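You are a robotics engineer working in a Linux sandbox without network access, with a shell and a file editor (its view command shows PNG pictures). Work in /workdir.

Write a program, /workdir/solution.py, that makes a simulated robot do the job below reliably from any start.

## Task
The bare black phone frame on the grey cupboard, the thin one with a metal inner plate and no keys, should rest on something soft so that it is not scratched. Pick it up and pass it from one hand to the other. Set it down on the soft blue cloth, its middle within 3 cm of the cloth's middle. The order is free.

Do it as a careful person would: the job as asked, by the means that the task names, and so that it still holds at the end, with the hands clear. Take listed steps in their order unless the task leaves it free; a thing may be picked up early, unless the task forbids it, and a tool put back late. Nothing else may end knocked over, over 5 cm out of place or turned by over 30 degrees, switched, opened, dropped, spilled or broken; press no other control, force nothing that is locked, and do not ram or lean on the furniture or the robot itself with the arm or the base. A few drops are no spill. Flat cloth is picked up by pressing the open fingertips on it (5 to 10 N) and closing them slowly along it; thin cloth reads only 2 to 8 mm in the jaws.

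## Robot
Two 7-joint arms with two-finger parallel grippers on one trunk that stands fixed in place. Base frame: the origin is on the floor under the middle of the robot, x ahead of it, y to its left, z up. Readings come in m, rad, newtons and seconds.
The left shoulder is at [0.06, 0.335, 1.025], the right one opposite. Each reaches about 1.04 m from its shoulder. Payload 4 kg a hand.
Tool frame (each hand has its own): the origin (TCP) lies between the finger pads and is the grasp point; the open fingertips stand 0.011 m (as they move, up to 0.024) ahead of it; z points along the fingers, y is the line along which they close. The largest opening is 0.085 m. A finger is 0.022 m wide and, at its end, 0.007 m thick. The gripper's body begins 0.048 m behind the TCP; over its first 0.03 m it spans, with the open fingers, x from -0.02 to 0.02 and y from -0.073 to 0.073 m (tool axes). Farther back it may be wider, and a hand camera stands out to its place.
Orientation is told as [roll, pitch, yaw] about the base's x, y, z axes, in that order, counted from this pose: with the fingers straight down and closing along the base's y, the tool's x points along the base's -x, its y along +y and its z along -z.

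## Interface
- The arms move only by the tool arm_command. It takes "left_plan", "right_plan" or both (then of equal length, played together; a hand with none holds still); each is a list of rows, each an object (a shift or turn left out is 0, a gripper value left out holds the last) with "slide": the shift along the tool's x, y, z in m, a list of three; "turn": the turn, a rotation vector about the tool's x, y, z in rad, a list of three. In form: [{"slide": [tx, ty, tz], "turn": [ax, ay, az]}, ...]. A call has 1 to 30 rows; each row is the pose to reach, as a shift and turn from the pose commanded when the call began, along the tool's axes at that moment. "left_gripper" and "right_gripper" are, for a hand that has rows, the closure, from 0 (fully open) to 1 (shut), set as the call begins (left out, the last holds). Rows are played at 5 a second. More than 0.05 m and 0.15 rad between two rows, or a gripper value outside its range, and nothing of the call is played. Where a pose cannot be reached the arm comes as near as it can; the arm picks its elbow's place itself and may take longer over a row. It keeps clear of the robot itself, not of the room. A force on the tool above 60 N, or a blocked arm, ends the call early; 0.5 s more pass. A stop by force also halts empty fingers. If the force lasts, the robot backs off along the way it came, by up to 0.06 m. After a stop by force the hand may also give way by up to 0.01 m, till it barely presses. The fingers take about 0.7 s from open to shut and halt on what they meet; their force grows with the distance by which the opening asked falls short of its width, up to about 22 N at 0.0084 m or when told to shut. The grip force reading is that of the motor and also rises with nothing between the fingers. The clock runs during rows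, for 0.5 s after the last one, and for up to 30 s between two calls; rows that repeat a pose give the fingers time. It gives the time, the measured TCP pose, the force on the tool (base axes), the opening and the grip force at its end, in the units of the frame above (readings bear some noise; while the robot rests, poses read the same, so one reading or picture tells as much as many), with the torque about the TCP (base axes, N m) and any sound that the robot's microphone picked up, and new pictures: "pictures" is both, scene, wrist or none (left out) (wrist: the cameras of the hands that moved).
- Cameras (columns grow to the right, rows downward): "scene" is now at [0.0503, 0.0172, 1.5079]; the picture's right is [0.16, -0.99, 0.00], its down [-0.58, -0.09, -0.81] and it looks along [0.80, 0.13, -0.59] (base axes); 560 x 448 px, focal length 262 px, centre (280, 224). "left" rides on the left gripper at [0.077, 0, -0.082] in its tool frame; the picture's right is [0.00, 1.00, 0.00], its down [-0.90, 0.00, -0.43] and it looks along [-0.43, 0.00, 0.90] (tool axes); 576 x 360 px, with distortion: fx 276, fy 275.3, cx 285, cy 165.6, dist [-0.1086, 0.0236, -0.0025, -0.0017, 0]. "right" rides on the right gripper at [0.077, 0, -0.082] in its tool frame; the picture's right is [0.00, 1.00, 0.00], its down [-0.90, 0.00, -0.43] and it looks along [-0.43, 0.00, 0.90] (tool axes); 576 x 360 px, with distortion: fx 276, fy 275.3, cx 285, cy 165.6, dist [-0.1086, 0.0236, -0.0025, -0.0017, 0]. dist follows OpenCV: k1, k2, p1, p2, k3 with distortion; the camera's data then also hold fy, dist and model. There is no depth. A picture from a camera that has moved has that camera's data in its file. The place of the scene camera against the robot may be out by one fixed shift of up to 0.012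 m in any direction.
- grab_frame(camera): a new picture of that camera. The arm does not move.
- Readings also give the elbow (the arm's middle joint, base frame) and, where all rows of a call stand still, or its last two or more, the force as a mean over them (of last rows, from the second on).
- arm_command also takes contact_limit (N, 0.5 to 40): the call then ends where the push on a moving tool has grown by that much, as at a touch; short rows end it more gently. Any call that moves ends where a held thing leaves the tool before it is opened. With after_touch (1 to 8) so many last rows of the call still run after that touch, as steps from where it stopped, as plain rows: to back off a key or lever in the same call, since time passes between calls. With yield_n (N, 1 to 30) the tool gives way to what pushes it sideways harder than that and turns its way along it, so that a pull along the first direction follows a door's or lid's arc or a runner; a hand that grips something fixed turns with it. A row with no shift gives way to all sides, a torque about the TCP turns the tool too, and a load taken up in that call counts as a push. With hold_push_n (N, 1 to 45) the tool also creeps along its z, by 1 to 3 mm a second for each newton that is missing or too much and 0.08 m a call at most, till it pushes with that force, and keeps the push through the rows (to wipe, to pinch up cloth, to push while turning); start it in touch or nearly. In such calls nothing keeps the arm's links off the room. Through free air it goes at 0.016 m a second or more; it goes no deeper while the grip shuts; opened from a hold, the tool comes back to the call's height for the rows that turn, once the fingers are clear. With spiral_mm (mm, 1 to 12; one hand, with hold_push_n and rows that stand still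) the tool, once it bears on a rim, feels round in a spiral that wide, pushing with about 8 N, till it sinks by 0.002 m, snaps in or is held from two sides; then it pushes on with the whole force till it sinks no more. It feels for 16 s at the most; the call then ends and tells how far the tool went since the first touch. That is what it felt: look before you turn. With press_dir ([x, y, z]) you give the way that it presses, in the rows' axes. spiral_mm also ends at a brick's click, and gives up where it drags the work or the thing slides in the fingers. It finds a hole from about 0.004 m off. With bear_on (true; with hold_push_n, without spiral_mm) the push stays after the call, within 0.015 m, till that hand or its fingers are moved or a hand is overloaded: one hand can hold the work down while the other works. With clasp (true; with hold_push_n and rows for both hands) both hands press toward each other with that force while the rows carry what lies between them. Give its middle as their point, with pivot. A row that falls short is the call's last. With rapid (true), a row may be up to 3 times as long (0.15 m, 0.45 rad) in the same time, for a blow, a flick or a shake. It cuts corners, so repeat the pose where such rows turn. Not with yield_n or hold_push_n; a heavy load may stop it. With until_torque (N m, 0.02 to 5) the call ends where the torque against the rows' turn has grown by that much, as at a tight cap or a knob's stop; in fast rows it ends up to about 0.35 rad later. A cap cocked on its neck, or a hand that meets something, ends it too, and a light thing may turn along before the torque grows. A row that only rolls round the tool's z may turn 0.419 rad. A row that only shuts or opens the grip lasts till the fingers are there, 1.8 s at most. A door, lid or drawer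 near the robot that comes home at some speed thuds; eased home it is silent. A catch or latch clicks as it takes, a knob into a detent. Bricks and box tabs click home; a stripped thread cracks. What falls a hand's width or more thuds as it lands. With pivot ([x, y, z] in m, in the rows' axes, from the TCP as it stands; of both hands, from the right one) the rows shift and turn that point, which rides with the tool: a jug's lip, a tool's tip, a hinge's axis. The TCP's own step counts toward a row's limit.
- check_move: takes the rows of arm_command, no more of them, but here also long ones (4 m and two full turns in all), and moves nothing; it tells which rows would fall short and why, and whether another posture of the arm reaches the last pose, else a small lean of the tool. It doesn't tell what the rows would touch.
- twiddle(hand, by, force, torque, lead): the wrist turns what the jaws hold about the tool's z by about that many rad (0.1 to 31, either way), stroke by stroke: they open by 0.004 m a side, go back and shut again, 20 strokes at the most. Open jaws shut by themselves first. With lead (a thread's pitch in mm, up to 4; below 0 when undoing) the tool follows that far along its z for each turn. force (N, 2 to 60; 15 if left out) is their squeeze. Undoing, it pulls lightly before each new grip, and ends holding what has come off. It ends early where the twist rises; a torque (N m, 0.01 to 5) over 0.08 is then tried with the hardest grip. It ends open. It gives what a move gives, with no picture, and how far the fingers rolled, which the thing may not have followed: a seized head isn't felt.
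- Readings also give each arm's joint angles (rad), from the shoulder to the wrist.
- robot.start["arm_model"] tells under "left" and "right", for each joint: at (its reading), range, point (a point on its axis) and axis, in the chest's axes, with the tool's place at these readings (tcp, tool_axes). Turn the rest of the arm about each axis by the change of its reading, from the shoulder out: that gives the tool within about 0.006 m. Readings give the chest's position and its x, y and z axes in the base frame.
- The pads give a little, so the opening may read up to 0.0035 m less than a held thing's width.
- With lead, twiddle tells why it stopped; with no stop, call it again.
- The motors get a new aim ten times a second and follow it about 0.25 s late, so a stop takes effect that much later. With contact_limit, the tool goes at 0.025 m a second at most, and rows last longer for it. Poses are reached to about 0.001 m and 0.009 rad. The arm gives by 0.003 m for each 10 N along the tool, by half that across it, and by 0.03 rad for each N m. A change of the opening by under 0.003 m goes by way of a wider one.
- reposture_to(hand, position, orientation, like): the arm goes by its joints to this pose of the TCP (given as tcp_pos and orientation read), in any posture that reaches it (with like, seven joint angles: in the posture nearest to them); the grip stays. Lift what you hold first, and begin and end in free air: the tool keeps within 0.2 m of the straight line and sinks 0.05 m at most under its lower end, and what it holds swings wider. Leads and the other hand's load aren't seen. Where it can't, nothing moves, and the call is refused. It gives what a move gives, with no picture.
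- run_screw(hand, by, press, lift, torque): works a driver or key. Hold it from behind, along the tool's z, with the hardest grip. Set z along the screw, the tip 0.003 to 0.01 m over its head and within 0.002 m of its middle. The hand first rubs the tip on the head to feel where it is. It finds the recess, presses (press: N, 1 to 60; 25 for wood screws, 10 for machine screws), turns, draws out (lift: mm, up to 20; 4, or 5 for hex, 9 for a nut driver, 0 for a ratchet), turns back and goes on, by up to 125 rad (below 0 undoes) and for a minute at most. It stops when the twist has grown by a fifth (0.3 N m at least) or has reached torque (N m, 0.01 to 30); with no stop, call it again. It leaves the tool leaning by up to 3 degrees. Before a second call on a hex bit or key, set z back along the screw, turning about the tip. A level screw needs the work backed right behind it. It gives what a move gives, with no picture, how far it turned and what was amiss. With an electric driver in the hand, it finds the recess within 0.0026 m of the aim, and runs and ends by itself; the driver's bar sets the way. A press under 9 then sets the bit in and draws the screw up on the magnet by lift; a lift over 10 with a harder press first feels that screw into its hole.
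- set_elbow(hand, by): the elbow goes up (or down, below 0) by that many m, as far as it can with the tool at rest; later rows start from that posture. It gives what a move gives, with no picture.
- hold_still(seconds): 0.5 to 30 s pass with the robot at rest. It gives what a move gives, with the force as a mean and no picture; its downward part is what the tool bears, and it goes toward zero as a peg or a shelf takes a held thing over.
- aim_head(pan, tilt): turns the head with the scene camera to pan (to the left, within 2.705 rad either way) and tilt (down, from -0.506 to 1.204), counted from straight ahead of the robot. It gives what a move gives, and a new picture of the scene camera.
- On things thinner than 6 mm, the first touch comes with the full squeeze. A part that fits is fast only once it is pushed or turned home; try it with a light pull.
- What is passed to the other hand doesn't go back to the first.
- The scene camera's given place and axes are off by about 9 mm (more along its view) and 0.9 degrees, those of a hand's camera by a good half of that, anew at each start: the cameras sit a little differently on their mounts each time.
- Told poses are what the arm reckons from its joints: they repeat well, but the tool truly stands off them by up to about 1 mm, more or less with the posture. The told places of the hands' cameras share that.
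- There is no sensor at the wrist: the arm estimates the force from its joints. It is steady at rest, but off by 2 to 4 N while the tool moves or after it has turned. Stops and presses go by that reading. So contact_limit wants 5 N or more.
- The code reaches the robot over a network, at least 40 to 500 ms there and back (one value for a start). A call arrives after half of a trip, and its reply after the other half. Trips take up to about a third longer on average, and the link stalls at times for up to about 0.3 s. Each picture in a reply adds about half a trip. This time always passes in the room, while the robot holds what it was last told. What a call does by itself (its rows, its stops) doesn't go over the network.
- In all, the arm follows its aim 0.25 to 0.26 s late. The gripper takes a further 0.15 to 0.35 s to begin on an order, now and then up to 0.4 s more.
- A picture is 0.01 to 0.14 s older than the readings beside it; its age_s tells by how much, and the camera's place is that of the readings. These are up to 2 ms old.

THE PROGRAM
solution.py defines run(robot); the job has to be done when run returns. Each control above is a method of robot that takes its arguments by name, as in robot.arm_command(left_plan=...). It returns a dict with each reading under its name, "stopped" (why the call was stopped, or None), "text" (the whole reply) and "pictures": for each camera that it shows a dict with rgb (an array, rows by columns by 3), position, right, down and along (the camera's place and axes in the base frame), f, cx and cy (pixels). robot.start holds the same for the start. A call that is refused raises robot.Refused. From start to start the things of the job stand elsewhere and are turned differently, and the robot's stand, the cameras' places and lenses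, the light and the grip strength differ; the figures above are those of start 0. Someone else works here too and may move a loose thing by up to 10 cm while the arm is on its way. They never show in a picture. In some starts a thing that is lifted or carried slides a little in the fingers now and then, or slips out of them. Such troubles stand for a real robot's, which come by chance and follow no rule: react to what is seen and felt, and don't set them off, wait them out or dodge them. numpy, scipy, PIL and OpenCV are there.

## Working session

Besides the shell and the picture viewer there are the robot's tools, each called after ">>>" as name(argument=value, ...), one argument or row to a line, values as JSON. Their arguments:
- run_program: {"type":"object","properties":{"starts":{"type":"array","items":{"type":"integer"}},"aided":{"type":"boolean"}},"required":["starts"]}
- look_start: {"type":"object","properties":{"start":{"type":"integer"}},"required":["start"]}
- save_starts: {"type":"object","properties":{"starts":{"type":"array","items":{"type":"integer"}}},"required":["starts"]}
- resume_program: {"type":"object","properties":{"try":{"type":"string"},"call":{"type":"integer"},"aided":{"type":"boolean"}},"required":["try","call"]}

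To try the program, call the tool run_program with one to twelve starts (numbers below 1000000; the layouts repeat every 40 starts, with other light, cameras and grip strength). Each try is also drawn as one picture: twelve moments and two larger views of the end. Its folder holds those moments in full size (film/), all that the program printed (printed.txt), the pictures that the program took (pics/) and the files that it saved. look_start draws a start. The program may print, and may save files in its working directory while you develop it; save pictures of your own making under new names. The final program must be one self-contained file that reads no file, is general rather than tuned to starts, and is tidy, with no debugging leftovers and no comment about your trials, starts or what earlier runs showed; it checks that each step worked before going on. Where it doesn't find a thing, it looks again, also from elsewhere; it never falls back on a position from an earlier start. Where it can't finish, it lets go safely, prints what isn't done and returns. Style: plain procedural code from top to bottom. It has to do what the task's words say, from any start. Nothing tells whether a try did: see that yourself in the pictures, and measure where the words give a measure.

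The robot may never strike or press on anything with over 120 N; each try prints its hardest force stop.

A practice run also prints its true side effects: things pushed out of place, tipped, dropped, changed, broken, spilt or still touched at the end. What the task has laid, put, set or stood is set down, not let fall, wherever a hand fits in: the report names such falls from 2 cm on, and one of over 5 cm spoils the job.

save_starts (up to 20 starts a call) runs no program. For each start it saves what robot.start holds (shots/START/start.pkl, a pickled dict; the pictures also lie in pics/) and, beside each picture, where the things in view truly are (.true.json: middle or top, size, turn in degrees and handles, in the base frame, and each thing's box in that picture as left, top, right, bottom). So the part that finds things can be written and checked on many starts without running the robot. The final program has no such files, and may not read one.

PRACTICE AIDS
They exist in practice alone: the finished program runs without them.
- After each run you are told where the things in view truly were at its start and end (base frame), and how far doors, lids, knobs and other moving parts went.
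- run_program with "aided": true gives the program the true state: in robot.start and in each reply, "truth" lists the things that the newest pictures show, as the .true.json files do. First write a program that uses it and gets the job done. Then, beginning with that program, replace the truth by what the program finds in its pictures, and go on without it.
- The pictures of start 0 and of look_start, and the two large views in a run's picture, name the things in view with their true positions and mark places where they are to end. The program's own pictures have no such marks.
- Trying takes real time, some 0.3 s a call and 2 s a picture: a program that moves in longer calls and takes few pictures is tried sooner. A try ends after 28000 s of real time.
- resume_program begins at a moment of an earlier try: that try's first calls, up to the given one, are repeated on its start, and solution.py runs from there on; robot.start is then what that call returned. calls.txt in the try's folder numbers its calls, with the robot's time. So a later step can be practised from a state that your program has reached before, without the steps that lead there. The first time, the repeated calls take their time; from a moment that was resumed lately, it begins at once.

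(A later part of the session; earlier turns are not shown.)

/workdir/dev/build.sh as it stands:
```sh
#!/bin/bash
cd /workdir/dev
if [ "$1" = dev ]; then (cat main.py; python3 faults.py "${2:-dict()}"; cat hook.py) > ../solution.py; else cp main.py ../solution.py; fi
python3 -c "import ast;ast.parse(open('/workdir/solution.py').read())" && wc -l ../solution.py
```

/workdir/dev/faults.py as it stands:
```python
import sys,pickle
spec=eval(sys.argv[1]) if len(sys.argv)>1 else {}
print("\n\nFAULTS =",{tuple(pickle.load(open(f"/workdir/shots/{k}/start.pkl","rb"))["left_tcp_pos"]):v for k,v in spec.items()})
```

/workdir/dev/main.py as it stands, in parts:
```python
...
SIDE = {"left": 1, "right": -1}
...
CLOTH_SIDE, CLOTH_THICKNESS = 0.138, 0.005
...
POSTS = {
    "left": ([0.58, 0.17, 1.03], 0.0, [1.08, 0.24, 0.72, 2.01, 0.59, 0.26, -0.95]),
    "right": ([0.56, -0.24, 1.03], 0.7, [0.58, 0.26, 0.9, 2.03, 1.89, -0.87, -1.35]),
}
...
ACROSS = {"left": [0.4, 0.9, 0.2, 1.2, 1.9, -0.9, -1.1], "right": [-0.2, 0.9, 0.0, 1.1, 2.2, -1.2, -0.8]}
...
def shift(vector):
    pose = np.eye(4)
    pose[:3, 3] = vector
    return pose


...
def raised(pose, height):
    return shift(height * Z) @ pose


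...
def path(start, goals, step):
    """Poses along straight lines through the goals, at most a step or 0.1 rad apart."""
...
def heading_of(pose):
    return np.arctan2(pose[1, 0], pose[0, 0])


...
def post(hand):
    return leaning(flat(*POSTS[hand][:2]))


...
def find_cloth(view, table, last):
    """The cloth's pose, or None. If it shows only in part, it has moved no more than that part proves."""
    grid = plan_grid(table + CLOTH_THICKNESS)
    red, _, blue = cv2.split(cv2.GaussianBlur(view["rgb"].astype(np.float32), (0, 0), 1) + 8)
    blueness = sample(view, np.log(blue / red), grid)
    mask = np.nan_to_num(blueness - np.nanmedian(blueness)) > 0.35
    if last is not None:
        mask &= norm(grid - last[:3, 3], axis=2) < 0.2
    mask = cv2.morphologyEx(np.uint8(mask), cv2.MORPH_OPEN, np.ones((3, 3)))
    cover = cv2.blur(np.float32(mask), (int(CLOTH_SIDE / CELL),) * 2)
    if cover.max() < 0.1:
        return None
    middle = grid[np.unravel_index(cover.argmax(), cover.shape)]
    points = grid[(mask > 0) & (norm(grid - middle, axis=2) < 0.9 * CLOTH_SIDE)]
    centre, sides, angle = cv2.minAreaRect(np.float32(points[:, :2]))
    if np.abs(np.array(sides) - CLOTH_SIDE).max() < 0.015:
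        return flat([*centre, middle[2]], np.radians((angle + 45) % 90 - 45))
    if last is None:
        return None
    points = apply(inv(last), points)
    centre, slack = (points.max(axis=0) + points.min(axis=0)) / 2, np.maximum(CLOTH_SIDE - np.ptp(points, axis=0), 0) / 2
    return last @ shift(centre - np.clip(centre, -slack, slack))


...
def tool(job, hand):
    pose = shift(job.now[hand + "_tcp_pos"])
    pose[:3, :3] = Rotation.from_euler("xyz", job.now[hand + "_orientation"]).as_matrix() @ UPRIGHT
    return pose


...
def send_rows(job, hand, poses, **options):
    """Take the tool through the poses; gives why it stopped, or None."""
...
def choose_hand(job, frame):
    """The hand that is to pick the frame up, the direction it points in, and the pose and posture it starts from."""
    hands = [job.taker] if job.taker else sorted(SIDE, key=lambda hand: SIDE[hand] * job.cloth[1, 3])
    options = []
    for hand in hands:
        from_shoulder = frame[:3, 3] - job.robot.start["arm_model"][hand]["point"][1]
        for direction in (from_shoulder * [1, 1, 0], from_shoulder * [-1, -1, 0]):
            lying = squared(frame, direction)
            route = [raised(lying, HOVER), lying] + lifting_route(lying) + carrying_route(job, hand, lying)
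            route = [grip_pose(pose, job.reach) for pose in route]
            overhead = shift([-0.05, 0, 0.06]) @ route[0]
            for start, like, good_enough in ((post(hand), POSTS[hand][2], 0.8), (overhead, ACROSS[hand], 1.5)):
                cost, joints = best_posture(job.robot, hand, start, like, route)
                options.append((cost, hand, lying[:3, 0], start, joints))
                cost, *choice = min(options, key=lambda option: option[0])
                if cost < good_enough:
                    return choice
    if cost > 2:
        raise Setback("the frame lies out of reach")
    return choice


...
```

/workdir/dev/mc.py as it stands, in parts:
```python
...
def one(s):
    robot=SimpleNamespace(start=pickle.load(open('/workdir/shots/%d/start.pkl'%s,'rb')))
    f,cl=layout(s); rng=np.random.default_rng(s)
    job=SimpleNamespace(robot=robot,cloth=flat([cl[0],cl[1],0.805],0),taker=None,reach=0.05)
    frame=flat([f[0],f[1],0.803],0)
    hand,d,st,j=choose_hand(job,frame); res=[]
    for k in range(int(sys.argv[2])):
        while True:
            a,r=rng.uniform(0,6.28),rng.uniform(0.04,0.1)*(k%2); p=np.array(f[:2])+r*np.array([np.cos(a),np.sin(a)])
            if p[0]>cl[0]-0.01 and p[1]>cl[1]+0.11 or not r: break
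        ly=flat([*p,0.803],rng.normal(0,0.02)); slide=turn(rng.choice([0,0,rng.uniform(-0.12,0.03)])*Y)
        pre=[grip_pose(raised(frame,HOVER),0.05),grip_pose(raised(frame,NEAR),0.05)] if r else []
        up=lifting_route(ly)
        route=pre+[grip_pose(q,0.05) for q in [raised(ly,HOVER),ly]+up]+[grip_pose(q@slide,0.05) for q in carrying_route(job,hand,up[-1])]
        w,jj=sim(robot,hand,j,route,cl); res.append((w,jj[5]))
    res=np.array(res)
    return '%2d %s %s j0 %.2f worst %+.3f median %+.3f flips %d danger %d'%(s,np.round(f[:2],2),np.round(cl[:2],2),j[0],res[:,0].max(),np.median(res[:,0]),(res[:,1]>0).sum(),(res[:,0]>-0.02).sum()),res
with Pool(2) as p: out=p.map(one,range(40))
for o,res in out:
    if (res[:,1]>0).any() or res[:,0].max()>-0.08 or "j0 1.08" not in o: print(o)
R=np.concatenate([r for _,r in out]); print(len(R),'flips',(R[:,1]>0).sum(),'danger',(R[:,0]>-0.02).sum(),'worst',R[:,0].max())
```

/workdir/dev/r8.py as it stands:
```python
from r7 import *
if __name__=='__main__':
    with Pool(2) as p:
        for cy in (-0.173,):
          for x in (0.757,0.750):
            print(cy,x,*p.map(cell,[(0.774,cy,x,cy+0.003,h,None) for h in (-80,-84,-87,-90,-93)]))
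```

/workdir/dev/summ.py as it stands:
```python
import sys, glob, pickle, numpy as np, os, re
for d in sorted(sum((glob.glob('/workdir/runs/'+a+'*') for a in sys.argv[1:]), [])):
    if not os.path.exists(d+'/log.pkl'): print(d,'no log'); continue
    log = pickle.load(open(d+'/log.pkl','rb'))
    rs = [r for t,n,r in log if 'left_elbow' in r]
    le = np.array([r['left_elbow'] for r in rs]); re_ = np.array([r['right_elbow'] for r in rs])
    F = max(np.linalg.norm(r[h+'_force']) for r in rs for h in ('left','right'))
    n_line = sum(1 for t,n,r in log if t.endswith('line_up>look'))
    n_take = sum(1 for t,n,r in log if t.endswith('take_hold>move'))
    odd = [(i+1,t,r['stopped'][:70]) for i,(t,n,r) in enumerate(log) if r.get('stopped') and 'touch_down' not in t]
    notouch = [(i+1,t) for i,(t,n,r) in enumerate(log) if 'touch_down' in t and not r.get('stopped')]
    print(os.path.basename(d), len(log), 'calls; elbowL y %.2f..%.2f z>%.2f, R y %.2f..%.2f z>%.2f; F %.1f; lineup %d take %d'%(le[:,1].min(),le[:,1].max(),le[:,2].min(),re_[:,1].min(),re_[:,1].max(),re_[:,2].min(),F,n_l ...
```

```bash
cd /workdir/dev && python3 - <<'E'
s=open('main.py').read()
def rep(a,b):
    global s
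    assert s.count(a)==1,(s.count(a),a)
    s=s.replace(a,b)
rep('''            overhead = shift([-0.05, 0, 0.06]) @ route[0]
            for start, like, good_enough in ((post(hand), POSTS[hand][2], 0.8), (overhead, ACROSS[hand], 1.5)):
''','''            starts = [(post(hand), POSTS[hand][2]), (shift([-0.05, 0, 0.06]) @ route[0], ACROSS[hand])]
            if SIDE[hand] * (heading_of(lying) - POSTS[hand][1]) < -0.1:
                starts.reverse()
            for (start, like), good_enough in zip(starts, (0.8, 1.5)):
''')
open('main.py','w').write(s)
E
python3 mc2.py main; python3 r7.py; python3 r8.py; sed -i 's/j0 %.2f worst/%s j0 %.2f worst/; s/np.round(cl\[:2\],2),j\[0\]/np.round(cl[:2],2),hand+("X" if distance(st,post(hand))>0.001 else "p"),j[0]/; s/ or "j0 1.08" not in o/ or "leftp" not in o/' mc.py; python3 mc.py main 12
```

```text
0.674 -0.073 lX-0.30 lX-0.26 lp-0.23 lX-0.35 lX-0.30 lX-0.26 | lX-0.23 lX-0.19 lX-0.33 lX-0.28 lX-0.25 lX-0.24 |
0.674 -0.173 lX-0.22 lX-0.21 lX-0.19 lX-0.33 lX-0.27 lX-0.24 | lX-0.22 lX-0.20 lp-0.15 lX-0.26 lX-0.23 lX-0.20 |
0.724 -0.073 lX-0.28 lX-0.24 lX-0.38 lX-0.35 lX-0.29 lX-0.25 | lX-0.23 lX-0.34 lX-0.32 lX-0.28 lX-0.24 lX-0.20 |
0.724 -0.173 lX-0.22 lX-0.16 lX-0.31 lX-0.29 lX-0.27 lX-0.24 | lX-0.20 lX-0.16 lX-0.29 lX-0.26 lX-0.23 lX-0.20 |
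0.774 -0.073 lX-0.23 lX-0.35 lX-0.33 lX-0.30 lX-0.27 lX-0.22 | lX-0.18 lX-0.34 lX-0.31 lX-0.27 lX-0.23 lX-0.20 |
0.774 -0.173 lX-0.01 lp-0.01 lX-0.29 lX-0.26 lX-0.26 lX-0.25 | lX-0.13 lX-0.28 lX-0.27 lX-0.25 lX-0.23 lX-0.20 |
0.674 -0.073 lX 0.6e    lp 0.7e    lX 0.7e    lX 0.7e    lX 0.6e    lX 0.5r    lX 0.7r    lX 0.7r    lX 0.7r    lX 1.1o   
0.724 -0.123 lX 0.7e    lX 0.7e    lX 0.7e    lX 0.7e    lX 0.5r    lX 0.5r    lX 0.6r    lX 0.6r    lX 0.8o    rX 0.5o!  
0.774 -0.073 lX 0.7e    lX 0.6e    lX 0.6e    lX 0.7e    lX 0.4e    lX 0.5e    lX 0.7e    lX 0.9o    rX 0.6o!   rX 0.5o   
0.674 -0.173 lX 0.6r    lX 0.7r    lX 0.7r    lX 0.7r    lX 0.7r    lX 0.9r    lX 1.0r    lX 1.1r    lX 1.1r    lX 1.3o   
0.724 -0.173 lX 0.6r    lX 0.7r    lX 0.7r    lX 0.6r    lX 0.5r    lX 0.7r    lX 0.8r    lX 0.8r    lX 0.9o    rX 0.5o!  
0.774 -0.173 lX 0.7e    lX 0.7i    lX 0.6e    lX 0.7r    lX 0.4r    lX 0.6r    lX 0.9o    rX 0.9o!   rX 0.7e!   rX 0.5e!  
-0.173 0.757 lX 0.7r    lX 0.9o    lX 1.3l    rX 0.9o!   rX 0.8o!  
-0.173 0.75 lX 0.7r    lX 0.8o    lX 1.0o    rX 0.8o!   rX 0.7o!  
480 flips 0 danger 0 worst -0.1203728901321694
```

```bash
cd /workdir && dev/build.sh dev '{13:[("carry>move",2,0.3)], 39:[("carry>move",2,0.7)], 16:[("carry>move",2,0.25)], 6:[("carry>move",2,0.45)], 33:[("pass_over>withdraw>move",1,0)]}' && sed -n '1,54p;312,425p;500,535p' dev/main.py; python3 -m pyflakes dev/main.py 2>&1 | head; awk 'length>120{print FILENAME": "FNR": "length}' dev/main.py
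```

```text
769 ../solution.py
"""Pick up the bare phone frame, pass it to the other hand and set it down on the blue cloth.

Lengths are in metres. A pose is a 4 x 4 matrix in the base frame. The phone frame's own x runs
along it and its z points out of its open side. It is gripped across its width, one end by each
hand. The hands lean back with their cameras on top, so each sees the whole frame as it holds it.
"""
from types import SimpleNamespace

import cv2
import numpy as np
from numpy.linalg import inv, norm
from scipy.spatial.transform import Rotation

X, Y, Z = np.eye(3)
SIDE = {"left": 1, "right": -1}
OTHER = {"left": "right", "right": "left"}

# The things: sizes by which they are recognised.
LENGTH, WIDTH, THICKNESS = 0.140, 0.068, 0.006
PLATE_ENDS, PLATE_HALF_WIDTH, STRIP_SIDES = (-0.0466, 0.0276), 0.0272, (-0.0039, 0.0065)
CLOTH_SIDE, CLOTH_THICKNESS = 0.138, 0.005
ROUGH_WORKTOP = 0.8  # a first guess of the cupboard's height, replaced by what the fingers feel

# The hands.
OPEN, NARROW = 0.085, 0.075  # finger openings
LEAN = np.radians(45)
REACHES = (0.05, 0.036, 0.057)  # places to grip, counted from the frame's middle
TAKING_DEPTH = 0.004  # how far the taking fingers reach under the frame
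HOVER, CARRY, NEAR, LOW = 0.10, 0.04, 0.025, 0.008  # heights over the grip or the resting place
PASSING_SHIFT, PASSING_TILT = 0.02, np.radians(18)  # towards the robot, to bring both wrists into easy reach

# Where each hand waits and overlooks the cupboard: position, heading and the arm's posture.
POSTS = {
    "left": ([0.58, 0.17, 1.03], 0.0, [1.08, 0.24, 0.72, 2.01, 0.59, 0.26, -0.95]),
    "right": ([0.56, -0.24, 1.03], 0.7, [0.58, 0.26, 0.9, 2.03, 1.89, -0.87, -1.35]),
}
# The posture of an arm whose hand points across the cupboard, towards the other hand.
ACROSS = {"left": [0.4, 0.9, 0.2, 1.2, 1.9, -0.9, -1.1], "right": [-0.2, 0.9, 0.0, 1.1, 2.2, -1.2, -0.8]}
OTHER_VIEWS = ([0.05, -0.07, -0.04], [0.0, 0.04, 0.08])  # shifts from a post: ahead, outward, up

GOOD_FIT = 0.65  # share of a model's edge points that must be found in a picture
PLACING_TOLERANCE = 0.02
ATTEMPTS = 10
HARMLESS_STOPS = ("as much as was asked", "left the tool")  # a light touch, a lost hold


class Setback(Exception):
    """A step did not work."""


class Knock(Setback):
    """An arm ran into something; that is not to be tried again."""




def strain(robot, hand, joints, route):
    """How hard a route is for the arm: under 1 it is easy, over 2 it is not to be tried."""
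    low, high = np.transpose(robot.start["arm_model"][hand]["range"])
    worst = 0
    for pose in path(arm_shape(robot, hand, joints)[0], route, 0.04):
        before = joints
        joints, error, points = follow(robot, hand, joints, pose)
        shoulder, elbow, wrist = points[[1, 3, 5]]
        outward = SIDE[hand] * np.cross(Z, wrist - shoulder)
        room = norm(np.linspace(wrist, pose[:3, 3], 4) - POSTS[OTHER[hand]][0], axis=1).min()
        worst = max(worst,
                    error / 0.002,  # the tool falls short
                    2 - np.minimum(joints - low, high - joints).min() / 0.15,  # a joint nears its limit
                    np.abs(joints - before).max() / 0.2,  # a joint races, as it does near a straight wrist
                    (elbow - shoulder) @ outward / norm(outward) / 0.06,  # the elbow swings outward
                    (0.05 - SIDE[hand] * elbow[1]) / 0.12,  # it crosses to the other side
                    (wrist[2] + 0.06 - elbow[2]) / 0.06,  # it hangs low
                    (0.27 - room) / 0.1)  # the hand nears the other hand's post
    return worst


def best_posture(robot, hand, start, like, route):
    """The least strain of a route from a starting pose, and the posture there, near a given one, that gives it."""
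    usual = follow(robot, hand, np.array(like), start)[0]
    options = [(strain(robot, hand, usual, route), usual)]
    for swing in (0.15, -0.15):
        joints = usual
        for _ in range(8):
            if min(option[0] for option in options) < 0.7:
                break
            joints = follow(robot, hand, joints + swing * np.array([1, 0, 1, 0, 0, 0, 0]), start)[0]
            options.append((strain(robot, hand, joints, route), joints))
    return min(options, key=lambda option: option[0])


# ---------------------------------------------------------------- moving and looking

UPRIGHT = np.diag([-1.0, 1.0, -1.0])  # the tool's axes when its orientation reads zero


def tool(job, hand):
    pose = shift(job.now[hand + "_tcp_pos"])
    pose[:3, :3] = Rotation.from_euler("xyz", job.now[hand + "_orientation"]).as_matrix() @ UPRIGHT
    return pose


def holds(job, hand):
    return WIDTH / 2 < job.now[hand + "_gripper_width"] < WIDTH + 0.003


def take_in(job, reply):
    """Keep the readings that a motion ended with; gives why it stopped, or None."""
    job.now, stopped = reply, reply["stopped"]
    if stopped and not any(words in stopped for words in HARMLESS_STOPS):
        raise Knock(stopped)
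    return stopped


def send_rows(job, hand, poses, **options):
    """Take the tool through the poses; gives why it stopped, or None."""
    for first in range(0, len(poses), 30):
        steps = [difference(np.eye(4), inv(tool(job, hand)) @ pose) for pose in poses[first:first + 30]]
        rows = [{"slide": slide.tolist(), "turn": spin.tolist()} for slide, spin in steps]
        if take_in(job, job.robot.arm_command(**{hand + "_plan": rows}, **options)):
            return job.now["stopped"]
    return None


def move(job, hand, goals, step=0.04, carried=np.eye(4), **options):
    """Take the tool, or what it carries at that pose in its axes, through the goals."""
    poses = [pose @ inv(carried) for pose in path(tool(job, hand) @ carried, goals, step)]
    stopped = send_rows(job, hand, poses, **options)
    if stopped or distance(tool(job, hand), poses[-1]) > 0.008:
        raise Setback(stopped or f"the {hand} hand fell short of its goal")


def touch_down(job, hand, travel):
    """Lower the hand gently until it touches; tells whether it did."""
    here = tool(job, hand)
    return bool(send_rows(job, hand, path(here, [raised(here, -travel)], 0.001), contact_limit=5))


def set_fingers(job, hand, opening):
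    job.now = job.robot.arm_command(**{hand + "_plan": [{"slide": [0, 0, 0]}], hand + "_gripper": 1 - opening / OPEN})


def take_posture(job, hand, pose, joints):
    """Bring the hand to a pose in free air with the arm in this posture."""
    if np.abs(np.array(job.now[hand + "_joint angles"]) - joints).max() > 0.1:
        orientation = Rotation.from_matrix(pose[:3, :3] @ UPRIGHT).as_euler("xyz")
        if take_in(job, job.robot.reposture_to(hand=hand, position=pose[:3, 3].tolist(),
                                               orientation=orientation.tolist(), like=list(map(float, joints)))):
            raise Setback(job.now["stopped"])
    move(job, hand, [pose])


def look(job, hand):
    """A picture from the hand's camera, its place corrected by where it sees the open finger pads."""
    view = make_view(job.robot.grab_frame(camera=hand)["pictures"][hand])
    here, opening = tool(job, hand), job.now[hand + "_gripper_width"]
    if opening > OPEN - 0.001:
        quality, seen = fit_edges(view, pad_edges(opening), here, here, [0.013, 0.013, 0.013, 0, 0, 0])
        if quality > job.mount_fit[hand]:
            job.mount_fit[hand], job.mount_error[hand] = quality, (inv(here) @ seen)[:3, 3]
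    view["position"] = view["position"] - here[:3, :3] @ job.mount_error[hand]
    return view


def views_from_posts(job, hands):
    """Pictures from hands that wait at their posts and then, as long as more are asked for, from elsewhere."""
    for hand in hands:
        yield look(job, hand)
def squared(frame, direction):
    """The lying frame's pose without the slight tilt that is only an error of sight."""
    frame = facing(frame, direction)
    roll = np.arcsin(frame[2, 1])
    return flat(frame[:3, 3], heading_of(frame)) @ turn(X * (roll if abs(roll) > 0.05 else 0))


# ---------------------------------------------------------------- the steps of the job

def choose_hand(job, frame):
    """The hand that is to pick the frame up, the direction it points in, and the pose and posture it starts from."""
    hands = [job.taker] if job.taker else sorted(SIDE, key=lambda hand: SIDE[hand] * job.cloth[1, 3])
    options = []
    for hand in hands:
        from_shoulder = frame[:3, 3] - job.robot.start["arm_model"][hand]["point"][1]
        for direction in (from_shoulder * [1, 1, 0], from_shoulder * [-1, -1, 0]):
            lying = squared(frame, direction)
            route = [raised(lying, HOVER), lying] + lifting_route(lying) + carrying_route(job, hand, lying)
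            route = [grip_pose(pose, job.reach) for pose in route]
            starts = [(post(hand), POSTS[hand][2]), (shift([-0.05, 0, 0.06]) @ route[0], ACROSS[hand])]
            if SIDE[hand] * (heading_of(lying) - POSTS[hand][1]) < -0.1:
                starts.reverse()
            for (start, like), good_enough in zip(starts, (0.8, 1.5)):
                cost, joints = best_posture(job.robot, hand, start, like, route)
                options.append((cost, hand, lying[:3, 0], start, joints))
                cost, *choice = min(options, key=lambda option: option[0])
                if cost < good_enough:
                    return choice
    if cost > 2:
        raise Setback("the frame lies out of reach")
    return choice


def line_up(job, hand, frame, direction):
    """Follow the lying frame down, stage by stage, until the fingertips are just over it and it lies still."""
    height = HOVER
python3.13: No module named pyflakes
dev/main.py: 281: 121
```

>>> run_program(
  starts=[13,39,16,6,33],
  aided=true,
)

```text
start 13: the program ran to its end; ended at 175 s after 109 calls; force stops 0; side effects: none; picture: runs/020_start13/film.png
truly, at the start (base frame, m): phone frame middle [0.769, 0.038, 0.803], turned -90.0 degrees; wiping cloth middle [0.774, -0.173, 0.803], its own corners [[0.7, -0.104, 0.805], [0.706, -0.241, 0.803], [0.843, -0.24, 0.803], [0.837, -0.102, 0.803]], 100% lying open; steel dish middle [0.78, -0.34, 0.818], turned -90.0 degrees
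truly, at the end (base frame, m): phone frame middle [0.775, -0.174, 0.808], turned 90.0 degrees; wiping cloth middle [0.773, -0.173, 0.803], its own corners [[0.7, -0.106, 0.805], [0.705, -0.239, 0.803], [0.842, -0.241, 0.803], [0.837, -0.103, 0.803]], 100% lying open; steel dish middle [0.78, -0.34, 0.818], turned -90.0 degrees; flat battery middle [0.856, 0.21, 0.802], turned -94.0 degrees; new battery middle [0.856, 0.3, 0.802], turned -84.0 degrees; sim trays drawer middle [1.019, 0.204, 1.026], slid to 0.0 (shut 0.0, open 0.113); speakers drawer middle [1.019, 0.115, 1.026], slid to -0.0 (shut 0.0, open 0.113); ports drawer middle [1.019, 0.204, 0.974], slid to 0.0 (shut 0.0, open 0.113); flex strips drawer middle [1.019, 0.115, 0.974], slid to 0.0 (shut 0.0, open 0.113)
truly, parts that move: sim trays drawer slides from 0 (shut) to 113 (open) mm: 0 at the start, 0 to 0 on the way, 0 at the end; speakers drawer slides from 0 (shut) to 113 (open) mm: -0 at the start, -0 to -0 on the way, -0 at the end; ports drawer slides from 0 (shut) to 113 (open) mm: 0 at the start, 0 to 0 on the way, 0 at the end; flex strips drawer slides from 0 (shut) to 113 (open) mm: 0 at the start, 0 to 0 on the way, 0 at the end; sockets drawer slides from 0 (shut) to 113 (open) mm: -0 at the start, -0 to -0 on the way, -0 at the end; picks drawer slides from 0 (shut) to 113 (open) mm: 0 at the start, 0 to 0 on the way, 0 at the end; shields drawer slides from 0 (shut) to 113 (open) mm: -0 at the start, -0 to -0 on the way, -0 at the end; antennas drawer slides from 0 (shut) to 113 (open) mm: -0 at the start, -0 to -0 on the way, -0 at the end
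FAULT ('carry>move', 2, 0.3)
Setback: injected: the held thing left the tool
Setback: stopped in row 10 (left hand): the held thing left the tool; the commanded pose is now the measured one
Done: the frame changed hands and lies 0.6 cm from the cloth's middle.

start 39: the program ran to its end; ended at 142 s after 91 calls; force stops 0; side effects: none; picture: runs/020_start39/film.png
truly, at the start (base frame, m): phone frame middle [0.736, -0.014, 0.803], turned -90.0 degrees; wiping cloth middle [0.724, -0.173, 0.803], its own corners [[0.65, -0.104, 0.805], [0.656, -0.241, 0.803], [0.793, -0.24, 0.803], [0.787, -0.102, 0.803]], 100% lying open; steel dish middle [0.73, -0.34, 0.818], turned -90.0 degrees; flat battery middle [0.82, 0.21, 0.802], turned -94.0 degrees; new battery middle [0.82, 0.3, 0.802], turned -84.0 degrees
truly, at the end (base frame, m): phone frame middle [0.724, -0.173, 0.808], turned 90.0 degrees; wiping cloth middle [0.723, -0.172, 0.803], its own corners [[0.65, -0.104, 0.805], [0.655, -0.241, 0.803], [0.792, -0.24, 0.803], [0.787, -0.102, 0.803]], 100% lying open; steel dish middle [0.73, -0.34, 0.818], turned -90.0 degrees; flat battery middle [0.82, 0.21, 0.802], turned -94.0 degrees; new battery middle [0.82, 0.3, 0.802], turned -84.0 degrees; sim trays drawer middle [0.969, 0.204, 1.026], slid to 0.0 (shut 0.0, open 0.113); speakers drawer middle [0.969, 0.115, 1.026], slid to -0.0 (shut 0.0, open 0.113); ports drawer middle [0.969, 0.204, 0.974], slid to 0.0 (shut 0.0, open 0.113); flex strips drawer middle [0.969, 0.115, 0.974], slid to 0.0 (shut 0.0, open 0.113); mics drawer middle [0.969, 0.204, 0.922], slid to 0.0 (shut 0.0, open 0.113); antennas drawer middle [0.969, 0.115, 0.922], slid to -0.0 (shut 0.0, open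 0.113); screws drawer middle [0.969, 0.293, 1.026], slid to 0.0 (shut 0.0, open 0.113); cameras drawer middle [0.969, 0.293, 0.974], slid to -0.0 (shut 0.0, open 0.113); buzzers drawer middle [0.969, 0.026, 1.026], slid to 0.0 (shut 0.0, open 0.113); battery charger middle [0.89, -0.11, 0.813], turned -90.0 degrees; shields drawer middle [0.969, 0.026, 0.974], slid to -0.0 (shut 0.0, open 0.113)
truly, parts that move: sim trays drawer slides from 0 (shut) to 113 (open) mm: 0 at the start, 0 to 0 on the way, 0 at the end; speakers drawer slides from 0 (shut) to 113 (open) mm: -0 at the start, -0 to -0 on the way, -0 at the end; ports drawer slides from 0 (shut) to 113 (open) mm: 0 at the start, 0 to 0 on the way, 0 at the end; flex strips drawer slides from 0 (shut) to 113 (open) mm: 0 at the start, 0 to 0 on the way, 0 at the end; mics drawer slides from 0 (shut) to 113 (open) mm: 0 at the start, 0 to 0 on the way, 0 at the end; antennas drawer slides from 0 (shut) to 113 (open) mm: -0 at the start, -0 to -0 on the way, -0 at the end; screws drawer slides from 0 (shut) to 113 (open) mm: 0 at the start, 0 to 0 on the way, 0 at the end; cameras drawer slides from 0 (shut) to 113 (open) mm: -0 at the start, -0 to -0 on the way, -0 at the end
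FAULT ('carry>move', 2, 0.7)
Setback: injected: the held thing left the tool
Done: the frame changed hands and lies 0.3 cm from the cloth's middle.

start 16: the program ran to its end; ended at 149 s after 89 calls; force stops 0; side effects: none; picture: runs/020_start16/film.png
truly, at the start (base frame, m): phone frame middle [0.672, -0.024, 0.803], turned -90.0 degrees; wiping cloth middle [0.674, -0.173, 0.803], its own corners [[0.6, -0.104, 0.805], [0.606, -0.241, 0.803], [0.743, -0.24, 0.803], [0.737, -0.102, 0.803]], 100% lying open; flat battery middle [0.7, 0.173, 0.802], turned -94.0 degrees; new battery middle [0.7, 0.263, 0.802], turned -84.0 degrees; steel dish middle [0.68, -0.34, 0.818], turned -90.0 degrees; speakers drawer middle [0.919, 0.115, 1.026], slid to -0.0 (shut 0.0, open 0.113); flex strips drawer middle [0.919, 0.115, 0.974], slid to 0.0 (shut 0.0, open 0.113); sim trays drawer middle [0.919, 0.204, 1.026], slid to 0.0 (shut 0.0, open 0.113); ports drawer middle [0.919, 0.204, 0.974], slid to 0.0 (shut 0.0, open 0.113); antennas drawer middle [0.919, 0.115, 0.922], slid to -0.0 (shut 0.0, open 0.113); mics drawer middle [0.919, 0.204, 0.922], slid to 0.0 (shut 0.0, open 0.113); buzzers drawer middle [0.919, 0.026, 1.026], slid to 0.0 (shut 0.0, open 0.113); shields drawer middle [0.919, 0.026, 0.974], slid to -0.0 (shut 0.0, open 0.113); lenses drawer middle [0.919, 0.115, 0.87], slid to -0.0 (shut 0.0, open 0.113); fuses drawer middle [0.919, 0.204, 0.87], slid to 0.0 (shut 0.0, open 0.113); sockets drawer middle [0.919, 0.026, 0.922], slid to -0.0 (shut 0.0, open 0.113)
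truly, at the end (base frame, m): phone frame middle [0.673, -0.172, 0.808], turned 91.0 degrees; wiping cloth middle [0.673, -0.173, 0.803], its own corners [[0.6, -0.104, 0.805], [0.606, -0.242, 0.803], [0.743, -0.24, 0.803], [0.737, -0.102, 0.803]], 100% lying open; flat battery middle [0.7, 0.173, 0.802], turned -94.0 degrees; steel dish middle [0.68, -0.34, 0.818], turned -90.0 degrees; new battery middle [0.7, 0.263, 0.802], turned -84.0 degrees; sim trays drawer middle [0.919, 0.204, 1.026], slid to 0.0 (shut 0.0, open 0.113); speakers drawer middle [0.919, 0.115, 1.026], slid to -0.0 (shut 0.0, open 0.113); ports drawer middle [0.919, 0.204, 0.974], slid to 0.0 (shut 0.0, open 0.113); flex strips drawer middle [0.919, 0.115, 0.974], slid to 0.0 (shut 0.0, open 0.113); mics drawer middle [0.919, 0.204, 0.922], slid to 0.0 (shut 0.0, open 0.113); antennas drawer middle [0.919, 0.115, 0.922], slid to -0.0 (shut 0.0, open 0.113); screws drawer middle [0.919, 0.293, 1.026], slid to 0.0 (shut 0.0, open 0.113); antenna board middle [0.915, 0.101, 0.914], turned -15.0 degrees; cameras drawer middle [0.919, 0.293, 0.974], slid to -0.0 (shut 0.0, open 0.113); buzzers drawer middle [0.919, 0.026, 1.026], slid to 0.0 (shut 0.0, open 0.113); shields drawer middle [0.919, 0.026, 0.974], slid to -0.0 (shut 0.0, open 0.113)
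truly, parts that move: speakers drawer slides from 0 (shut) to 113 (open) mm: -0 at the start, -0 to -0 on the way, -0 at the end; flex strips drawer slides from 0 (shut) to 113 (open) mm: 0 at the start, 0 to 0 on the way, 0 at the end; sim trays drawer slides from 0 (shut) to 113 (open) mm: 0 at the start, 0 to 0 on the way, 0 at the end; ports drawer slides from 0 (shut) to 113 (open) mm: 0 at the start, 0 to 0 on the way, 0 at the end; antennas drawer slides from 0 (shut) to 113 (open) mm: -0 at the start, -0 to -0 on the way, -0 at the end; mics drawer slides from 0 (shut) to 113 (open) mm: 0 at the start, 0 to 0 on the way, 0 at the end; buzzers drawer slides from 0 (shut) to 113 (open) mm: 0 at the start, 0 to 0 on the way, 0 at the end; shields drawer slides from 0 (shut) to 113 (open) mm: -0 at the start, -0 to -0 on the way, -0 at the end
FAULT ('carry>move', 2, 0.25)
Setback: injected: the held thing left the tool
Done: the frame changed hands and lies 0.7 cm from the cloth's middle.

start 6: the program ran to its end; ended at 190 s after 129 calls; force stops 0; side effects: none; picture: runs/020_start6/film.png
truly, at the start (base frame, m): phone frame middle [0.837, 0.153, 0.803], turned -90.0 degrees; wiping cloth middle [0.774, -0.073, 0.803], its own corners [[0.7, -0.004, 0.805], [0.706, -0.141, 0.803], [0.843, -0.14, 0.803], [0.837, -0.002, 0.803]], 100% lying open; steel dish middle [0.78, -0.24, 0.818], turned -90.0 degrees
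truly, at the end (base frame, m): phone frame middle [0.777, -0.074, 0.808], turned 90.0 degrees; wiping cloth middle [0.773, -0.073, 0.803], its own corners [[0.7, -0.005, 0.805], [0.705, -0.142, 0.803], [0.842, -0.14, 0.803], [0.837, -0.002, 0.803]], 100% lying open; steel dish middle [0.78, -0.24, 0.818], turned -90.0 degrees; flat battery middle [0.857, 0.31, 0.802], turned -94.0 degrees; new battery middle [0.857, 0.4, 0.802], turned -84.0 degrees; buzzers drawer middle [1.019, 0.126, 1.026], slid to 0.0 (shut 0.0, open 0.113); speakers drawer middle [1.019, 0.215, 1.026], slid to -0.0 (shut 0.0, open 0.113); shields drawer middle [1.019, 0.126, 0.974], slid to -0.0 (shut 0.0, open 0.113); flex strips drawer middle [1.019, 0.215, 0.974], slid to 0.0 (shut 0.0, open 0.113)
truly, parts that move: buzzers drawer slides from 0 (shut) to 113 (open) mm: 0 at the start, 0 to 0 on the way, 0 at the end; speakers drawer slides from 0 (shut) to 113 (open) mm: -0 at the start, -0 to -0 on the way, -0 at the end; shields drawer slides from 0 (shut) to 113 (open) mm: -0 at the start, -0 to -0 on the way, -0 at the end; flex strips drawer slides from 0 (shut) to 113 (open) mm: 0 at the start, 0 to 0 on the way, 0 at the end; sockets drawer slides from 0 (shut) to 113 (open) mm: -0 at the start, -0 to -0 on the way, -0 at the end; picks drawer slides from 0 (shut) to 113 (open) mm: 0 at the start, 0 to 0 on the way, 0 at the end; antennas drawer slides from 0 (shut) to 113 (open) mm: -0 at the start, -0 to -0 on the way, -0 at the end; lenses drawer slides from 0 (shut) to 113 (open) mm: -0 at the start, -0 to -0 on the way, -0 at the end
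Setback: stopped in row 10 (left hand): the held thing left the tool; the commanded pose is now the measured one
Setback: stopped in row 1 (left hand): the held thing left the tool; the commanded pose is now the measured one
FAULT ('carry>move', 2, 0.45)
Setback: injected: the held thing left the tool
Done: the frame changed hands and lies 0.6 cm from the cloth's middle.

start 33: the program ran to its end; ended at 167 s after 91 calls; force stops 0; side effects: none; picture: runs/020_start33/film.png
truly, at the start (base frame, m): phone frame middle [0.766, 0.029, 0.803], turned -90.0 degrees; wiping cloth middle [0.724, -0.173, 0.803], its own corners [[0.65, -0.104, 0.805], [0.656, -0.241, 0.803], [0.793, -0.24, 0.803], [0.787, -0.102, 0.803]], 100% lying open; flat battery middle [0.75, 0.243, 0.802], turned -94.0 degrees; new battery middle [0.75, 0.333, 0.802], turned -84.0 degrees; steel dish middle [0.73, -0.34, 0.818], turned -90.0 degrees
truly, at the end (base frame, m): phone frame middle [0.724, -0.173, 0.808], turned 90.0 degrees; wiping cloth middle [0.723, -0.173, 0.803], its own corners [[0.65, -0.104, 0.805], [0.655, -0.241, 0.803], [0.792, -0.24, 0.803], [0.787, -0.102, 0.803]], 100% lying open; steel dish middle [0.73, -0.34, 0.818], turned -90.0 degrees; flat battery middle [0.75, 0.243, 0.802], turned -94.0 degrees; new battery middle [0.75, 0.333, 0.802], turned -84.0 degrees; sim trays drawer middle [0.969, 0.204, 1.026], slid to 0.0 (shut 0.0, open 0.113); speakers drawer middle [0.969, 0.115, 1.026], slid to -0.0 (shut 0.0, open 0.113); ports drawer middle [0.969, 0.204, 0.974], slid to 0.0 (shut 0.0, open 0.113); flex strips drawer middle [0.969, 0.115, 0.974], slid to 0.0 (shut 0.0, open 0.113); mics drawer middle [0.969, 0.204,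 0.922], slid to 0.0 (shut 0.0, open 0.113); antennas drawer middle [0.969, 0.115, 0.922], slid to -0.0 (shut 0.0, open 0.113); screws drawer middle [0.969, 0.293, 1.026], slid to 0.0 (shut 0.0, open 0.113); cameras drawer middle [0.969, 0.293, 0.974], slid to -0.0 (shut 0.0, open 0.113); buzzers drawer middle [0.969, 0.026, 1.026], slid to 0.0 (shut 0.0, open 0.113); battery charger middle [0.89, -0.11, 0.813], turned -90.0 degrees; shields drawer middle [0.969, 0.026, 0.974], slid to -0.0 (shut 0.0, open 0.113)
truly, parts that move: sim trays drawer slides from 0 (shut) to 113 (open) mm: 0 at the start, 0 to 0 on the way, 0 at the end; speakers drawer slides from 0 (shut) to 113 (open) mm: -0 at the start, -0 to -0 on the way, -0 at the end; ports drawer slides from 0 (shut) to 113 (open) mm: 0 at the start, 0 to 0 on the way, 0 at the end; flex strips drawer slides from 0 (shut) to 113 (open) mm: 0 at the start, 0 to 0 on the way, 0 at the end; mics drawer slides from 0 (shut) to 113 (open) mm: 0 at the start, 0 to 0 on the way, 0 at the end; antennas drawer slides from 0 (shut) to 113 (open) mm: -0 at the start, -0 to -0 on the way, -0 at the end; buzzers drawer slides from 0 (shut) to 113 (open) mm: 0 at the start, 0 to 0 on the way, 0 at the end; shields drawer slides from 0 (shut) to 113 (open) mm: -0 at the start, -0 to -0 on the way, -0 at the end
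FAULT ('pass_over>withdraw>move', 1, 0)
Setback: the frame is not in the right hand
Done: the frame changed hands and lies 0.3 cm from the cloth's middle.
```

```bash
cd /workdir/dev && python3 summ.py 020 | cut -c1-100 && python3 - <<'E'
s=open('main.py').read()
def rep(a,b):
    global s
    assert s.count(a)==1,(s.count(a),a)
    s=s.replace(a,b)
rep('''def choose_hand(job, frame):''','''def approaches(hand, lying, hover):
    """Poses and postures to start from: the post, and one overhead, which comes first if the hand must turn inward."""
    starts = [(post(hand), POSTS[hand][2]), (shift([-0.05, 0, 0.06]) @ hover, ACROSS[hand])]
    return starts[::-1] if SIDE[hand] * (heading_of(lying) - POSTS[hand][1]) < -0.1 else starts


def choose_hand(job, frame):''')
rep('''            starts = [(post(hand), POSTS[hand][2]), (shift([-0.05, 0, 0.06]) @ route[0], ACROSS[hand])]
            if SIDE[hand] * (heading_of(lying) - POSTS[hand][1]) < -0.1:
                starts.reverse()
            for (start, like), good_enough in zip(starts, (0.8, 1.5)):
''','''            for (start, like), good_enough in zip(approaches(hand, lying, route[0]), (0.8, 1.5)):
''')
rep('''    """Lower the hand gently until it touches; tells whether it did."""
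    here = tool(job, hand)
    return bool(send_rows(job, hand, path(here, [raised(here, -travel)], 0.001), contact_limit=5))
''','''    """Lower the hand gently until it touches, by this travel at most."""
    here = tool(job, hand)
    send_rows(job, hand, path(here, [raised(here, -travel)], 0.001), contact_limit=5)
''')
rep('''    centre, slack = (points.max(axis=0) + points.min(axis=0)) / 2, np.maximum(CLOTH_SIDE - np.ptp(points, axis=0), 0) / 2
''','''    centre = (points.max(axis=0) + points.min(axis=0)) / 2
    slack = np.maximum(CLOTH_SIDE - np.ptp(points, axis=0), 0) / 2
''')
open('main.py','w').write(s)
E
grep -n "touch_down" main.py; cd .. && dev/build.sh && cmp solution.py dev/main.py && grep -nE "open\(|pickle|truth|FAULT|import " solution.py; md5sum solution.py
```

```text
020_start13 107 calls; elbowL y 0.05..0.35 z>1.20, R y -0.47..-0.13 z>1.21; F 4.9; lineup 9 take 3 [
020_start16 87 calls; elbowL y -0.00..0.37 z>1.23, R y -0.51..-0.08 z>1.25; F 5.5; lineup 6 take 3 [
020_start33 89 calls; elbowL y 0.06..0.37 z>1.24, R y -0.47..-0.09 z>1.19; F 6.8; lineup 8 take 3  
020_start39 89 calls; elbowL y 0.02..0.36 z>1.21, R y -0.30..-0.10 z>1.24; F 5.9; lineup 7 take 3 [(
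020_start6 128 calls; elbowL y 0.13..0.36 z>1.23, R y -0.38..-0.08 z>1.22; F 10.5; lineup 12 take 3 
391:def touch_down(job, hand, travel):
561:    touch_down(job, hand, 0.018)
631:        touch_down(job, hand, 0.02)
657:                touch_down(job, hand, tool(job, hand)[2, 3] - job.table)
715 ../solution.py
7:from types import SimpleNamespace
9:import cv2
10:import numpy as np
11:from numpy.linalg import inv, norm
12:from scipy.spatial.transform import Rotation
1fee79c78a299098a6e87611d55e687c  solution.py
```

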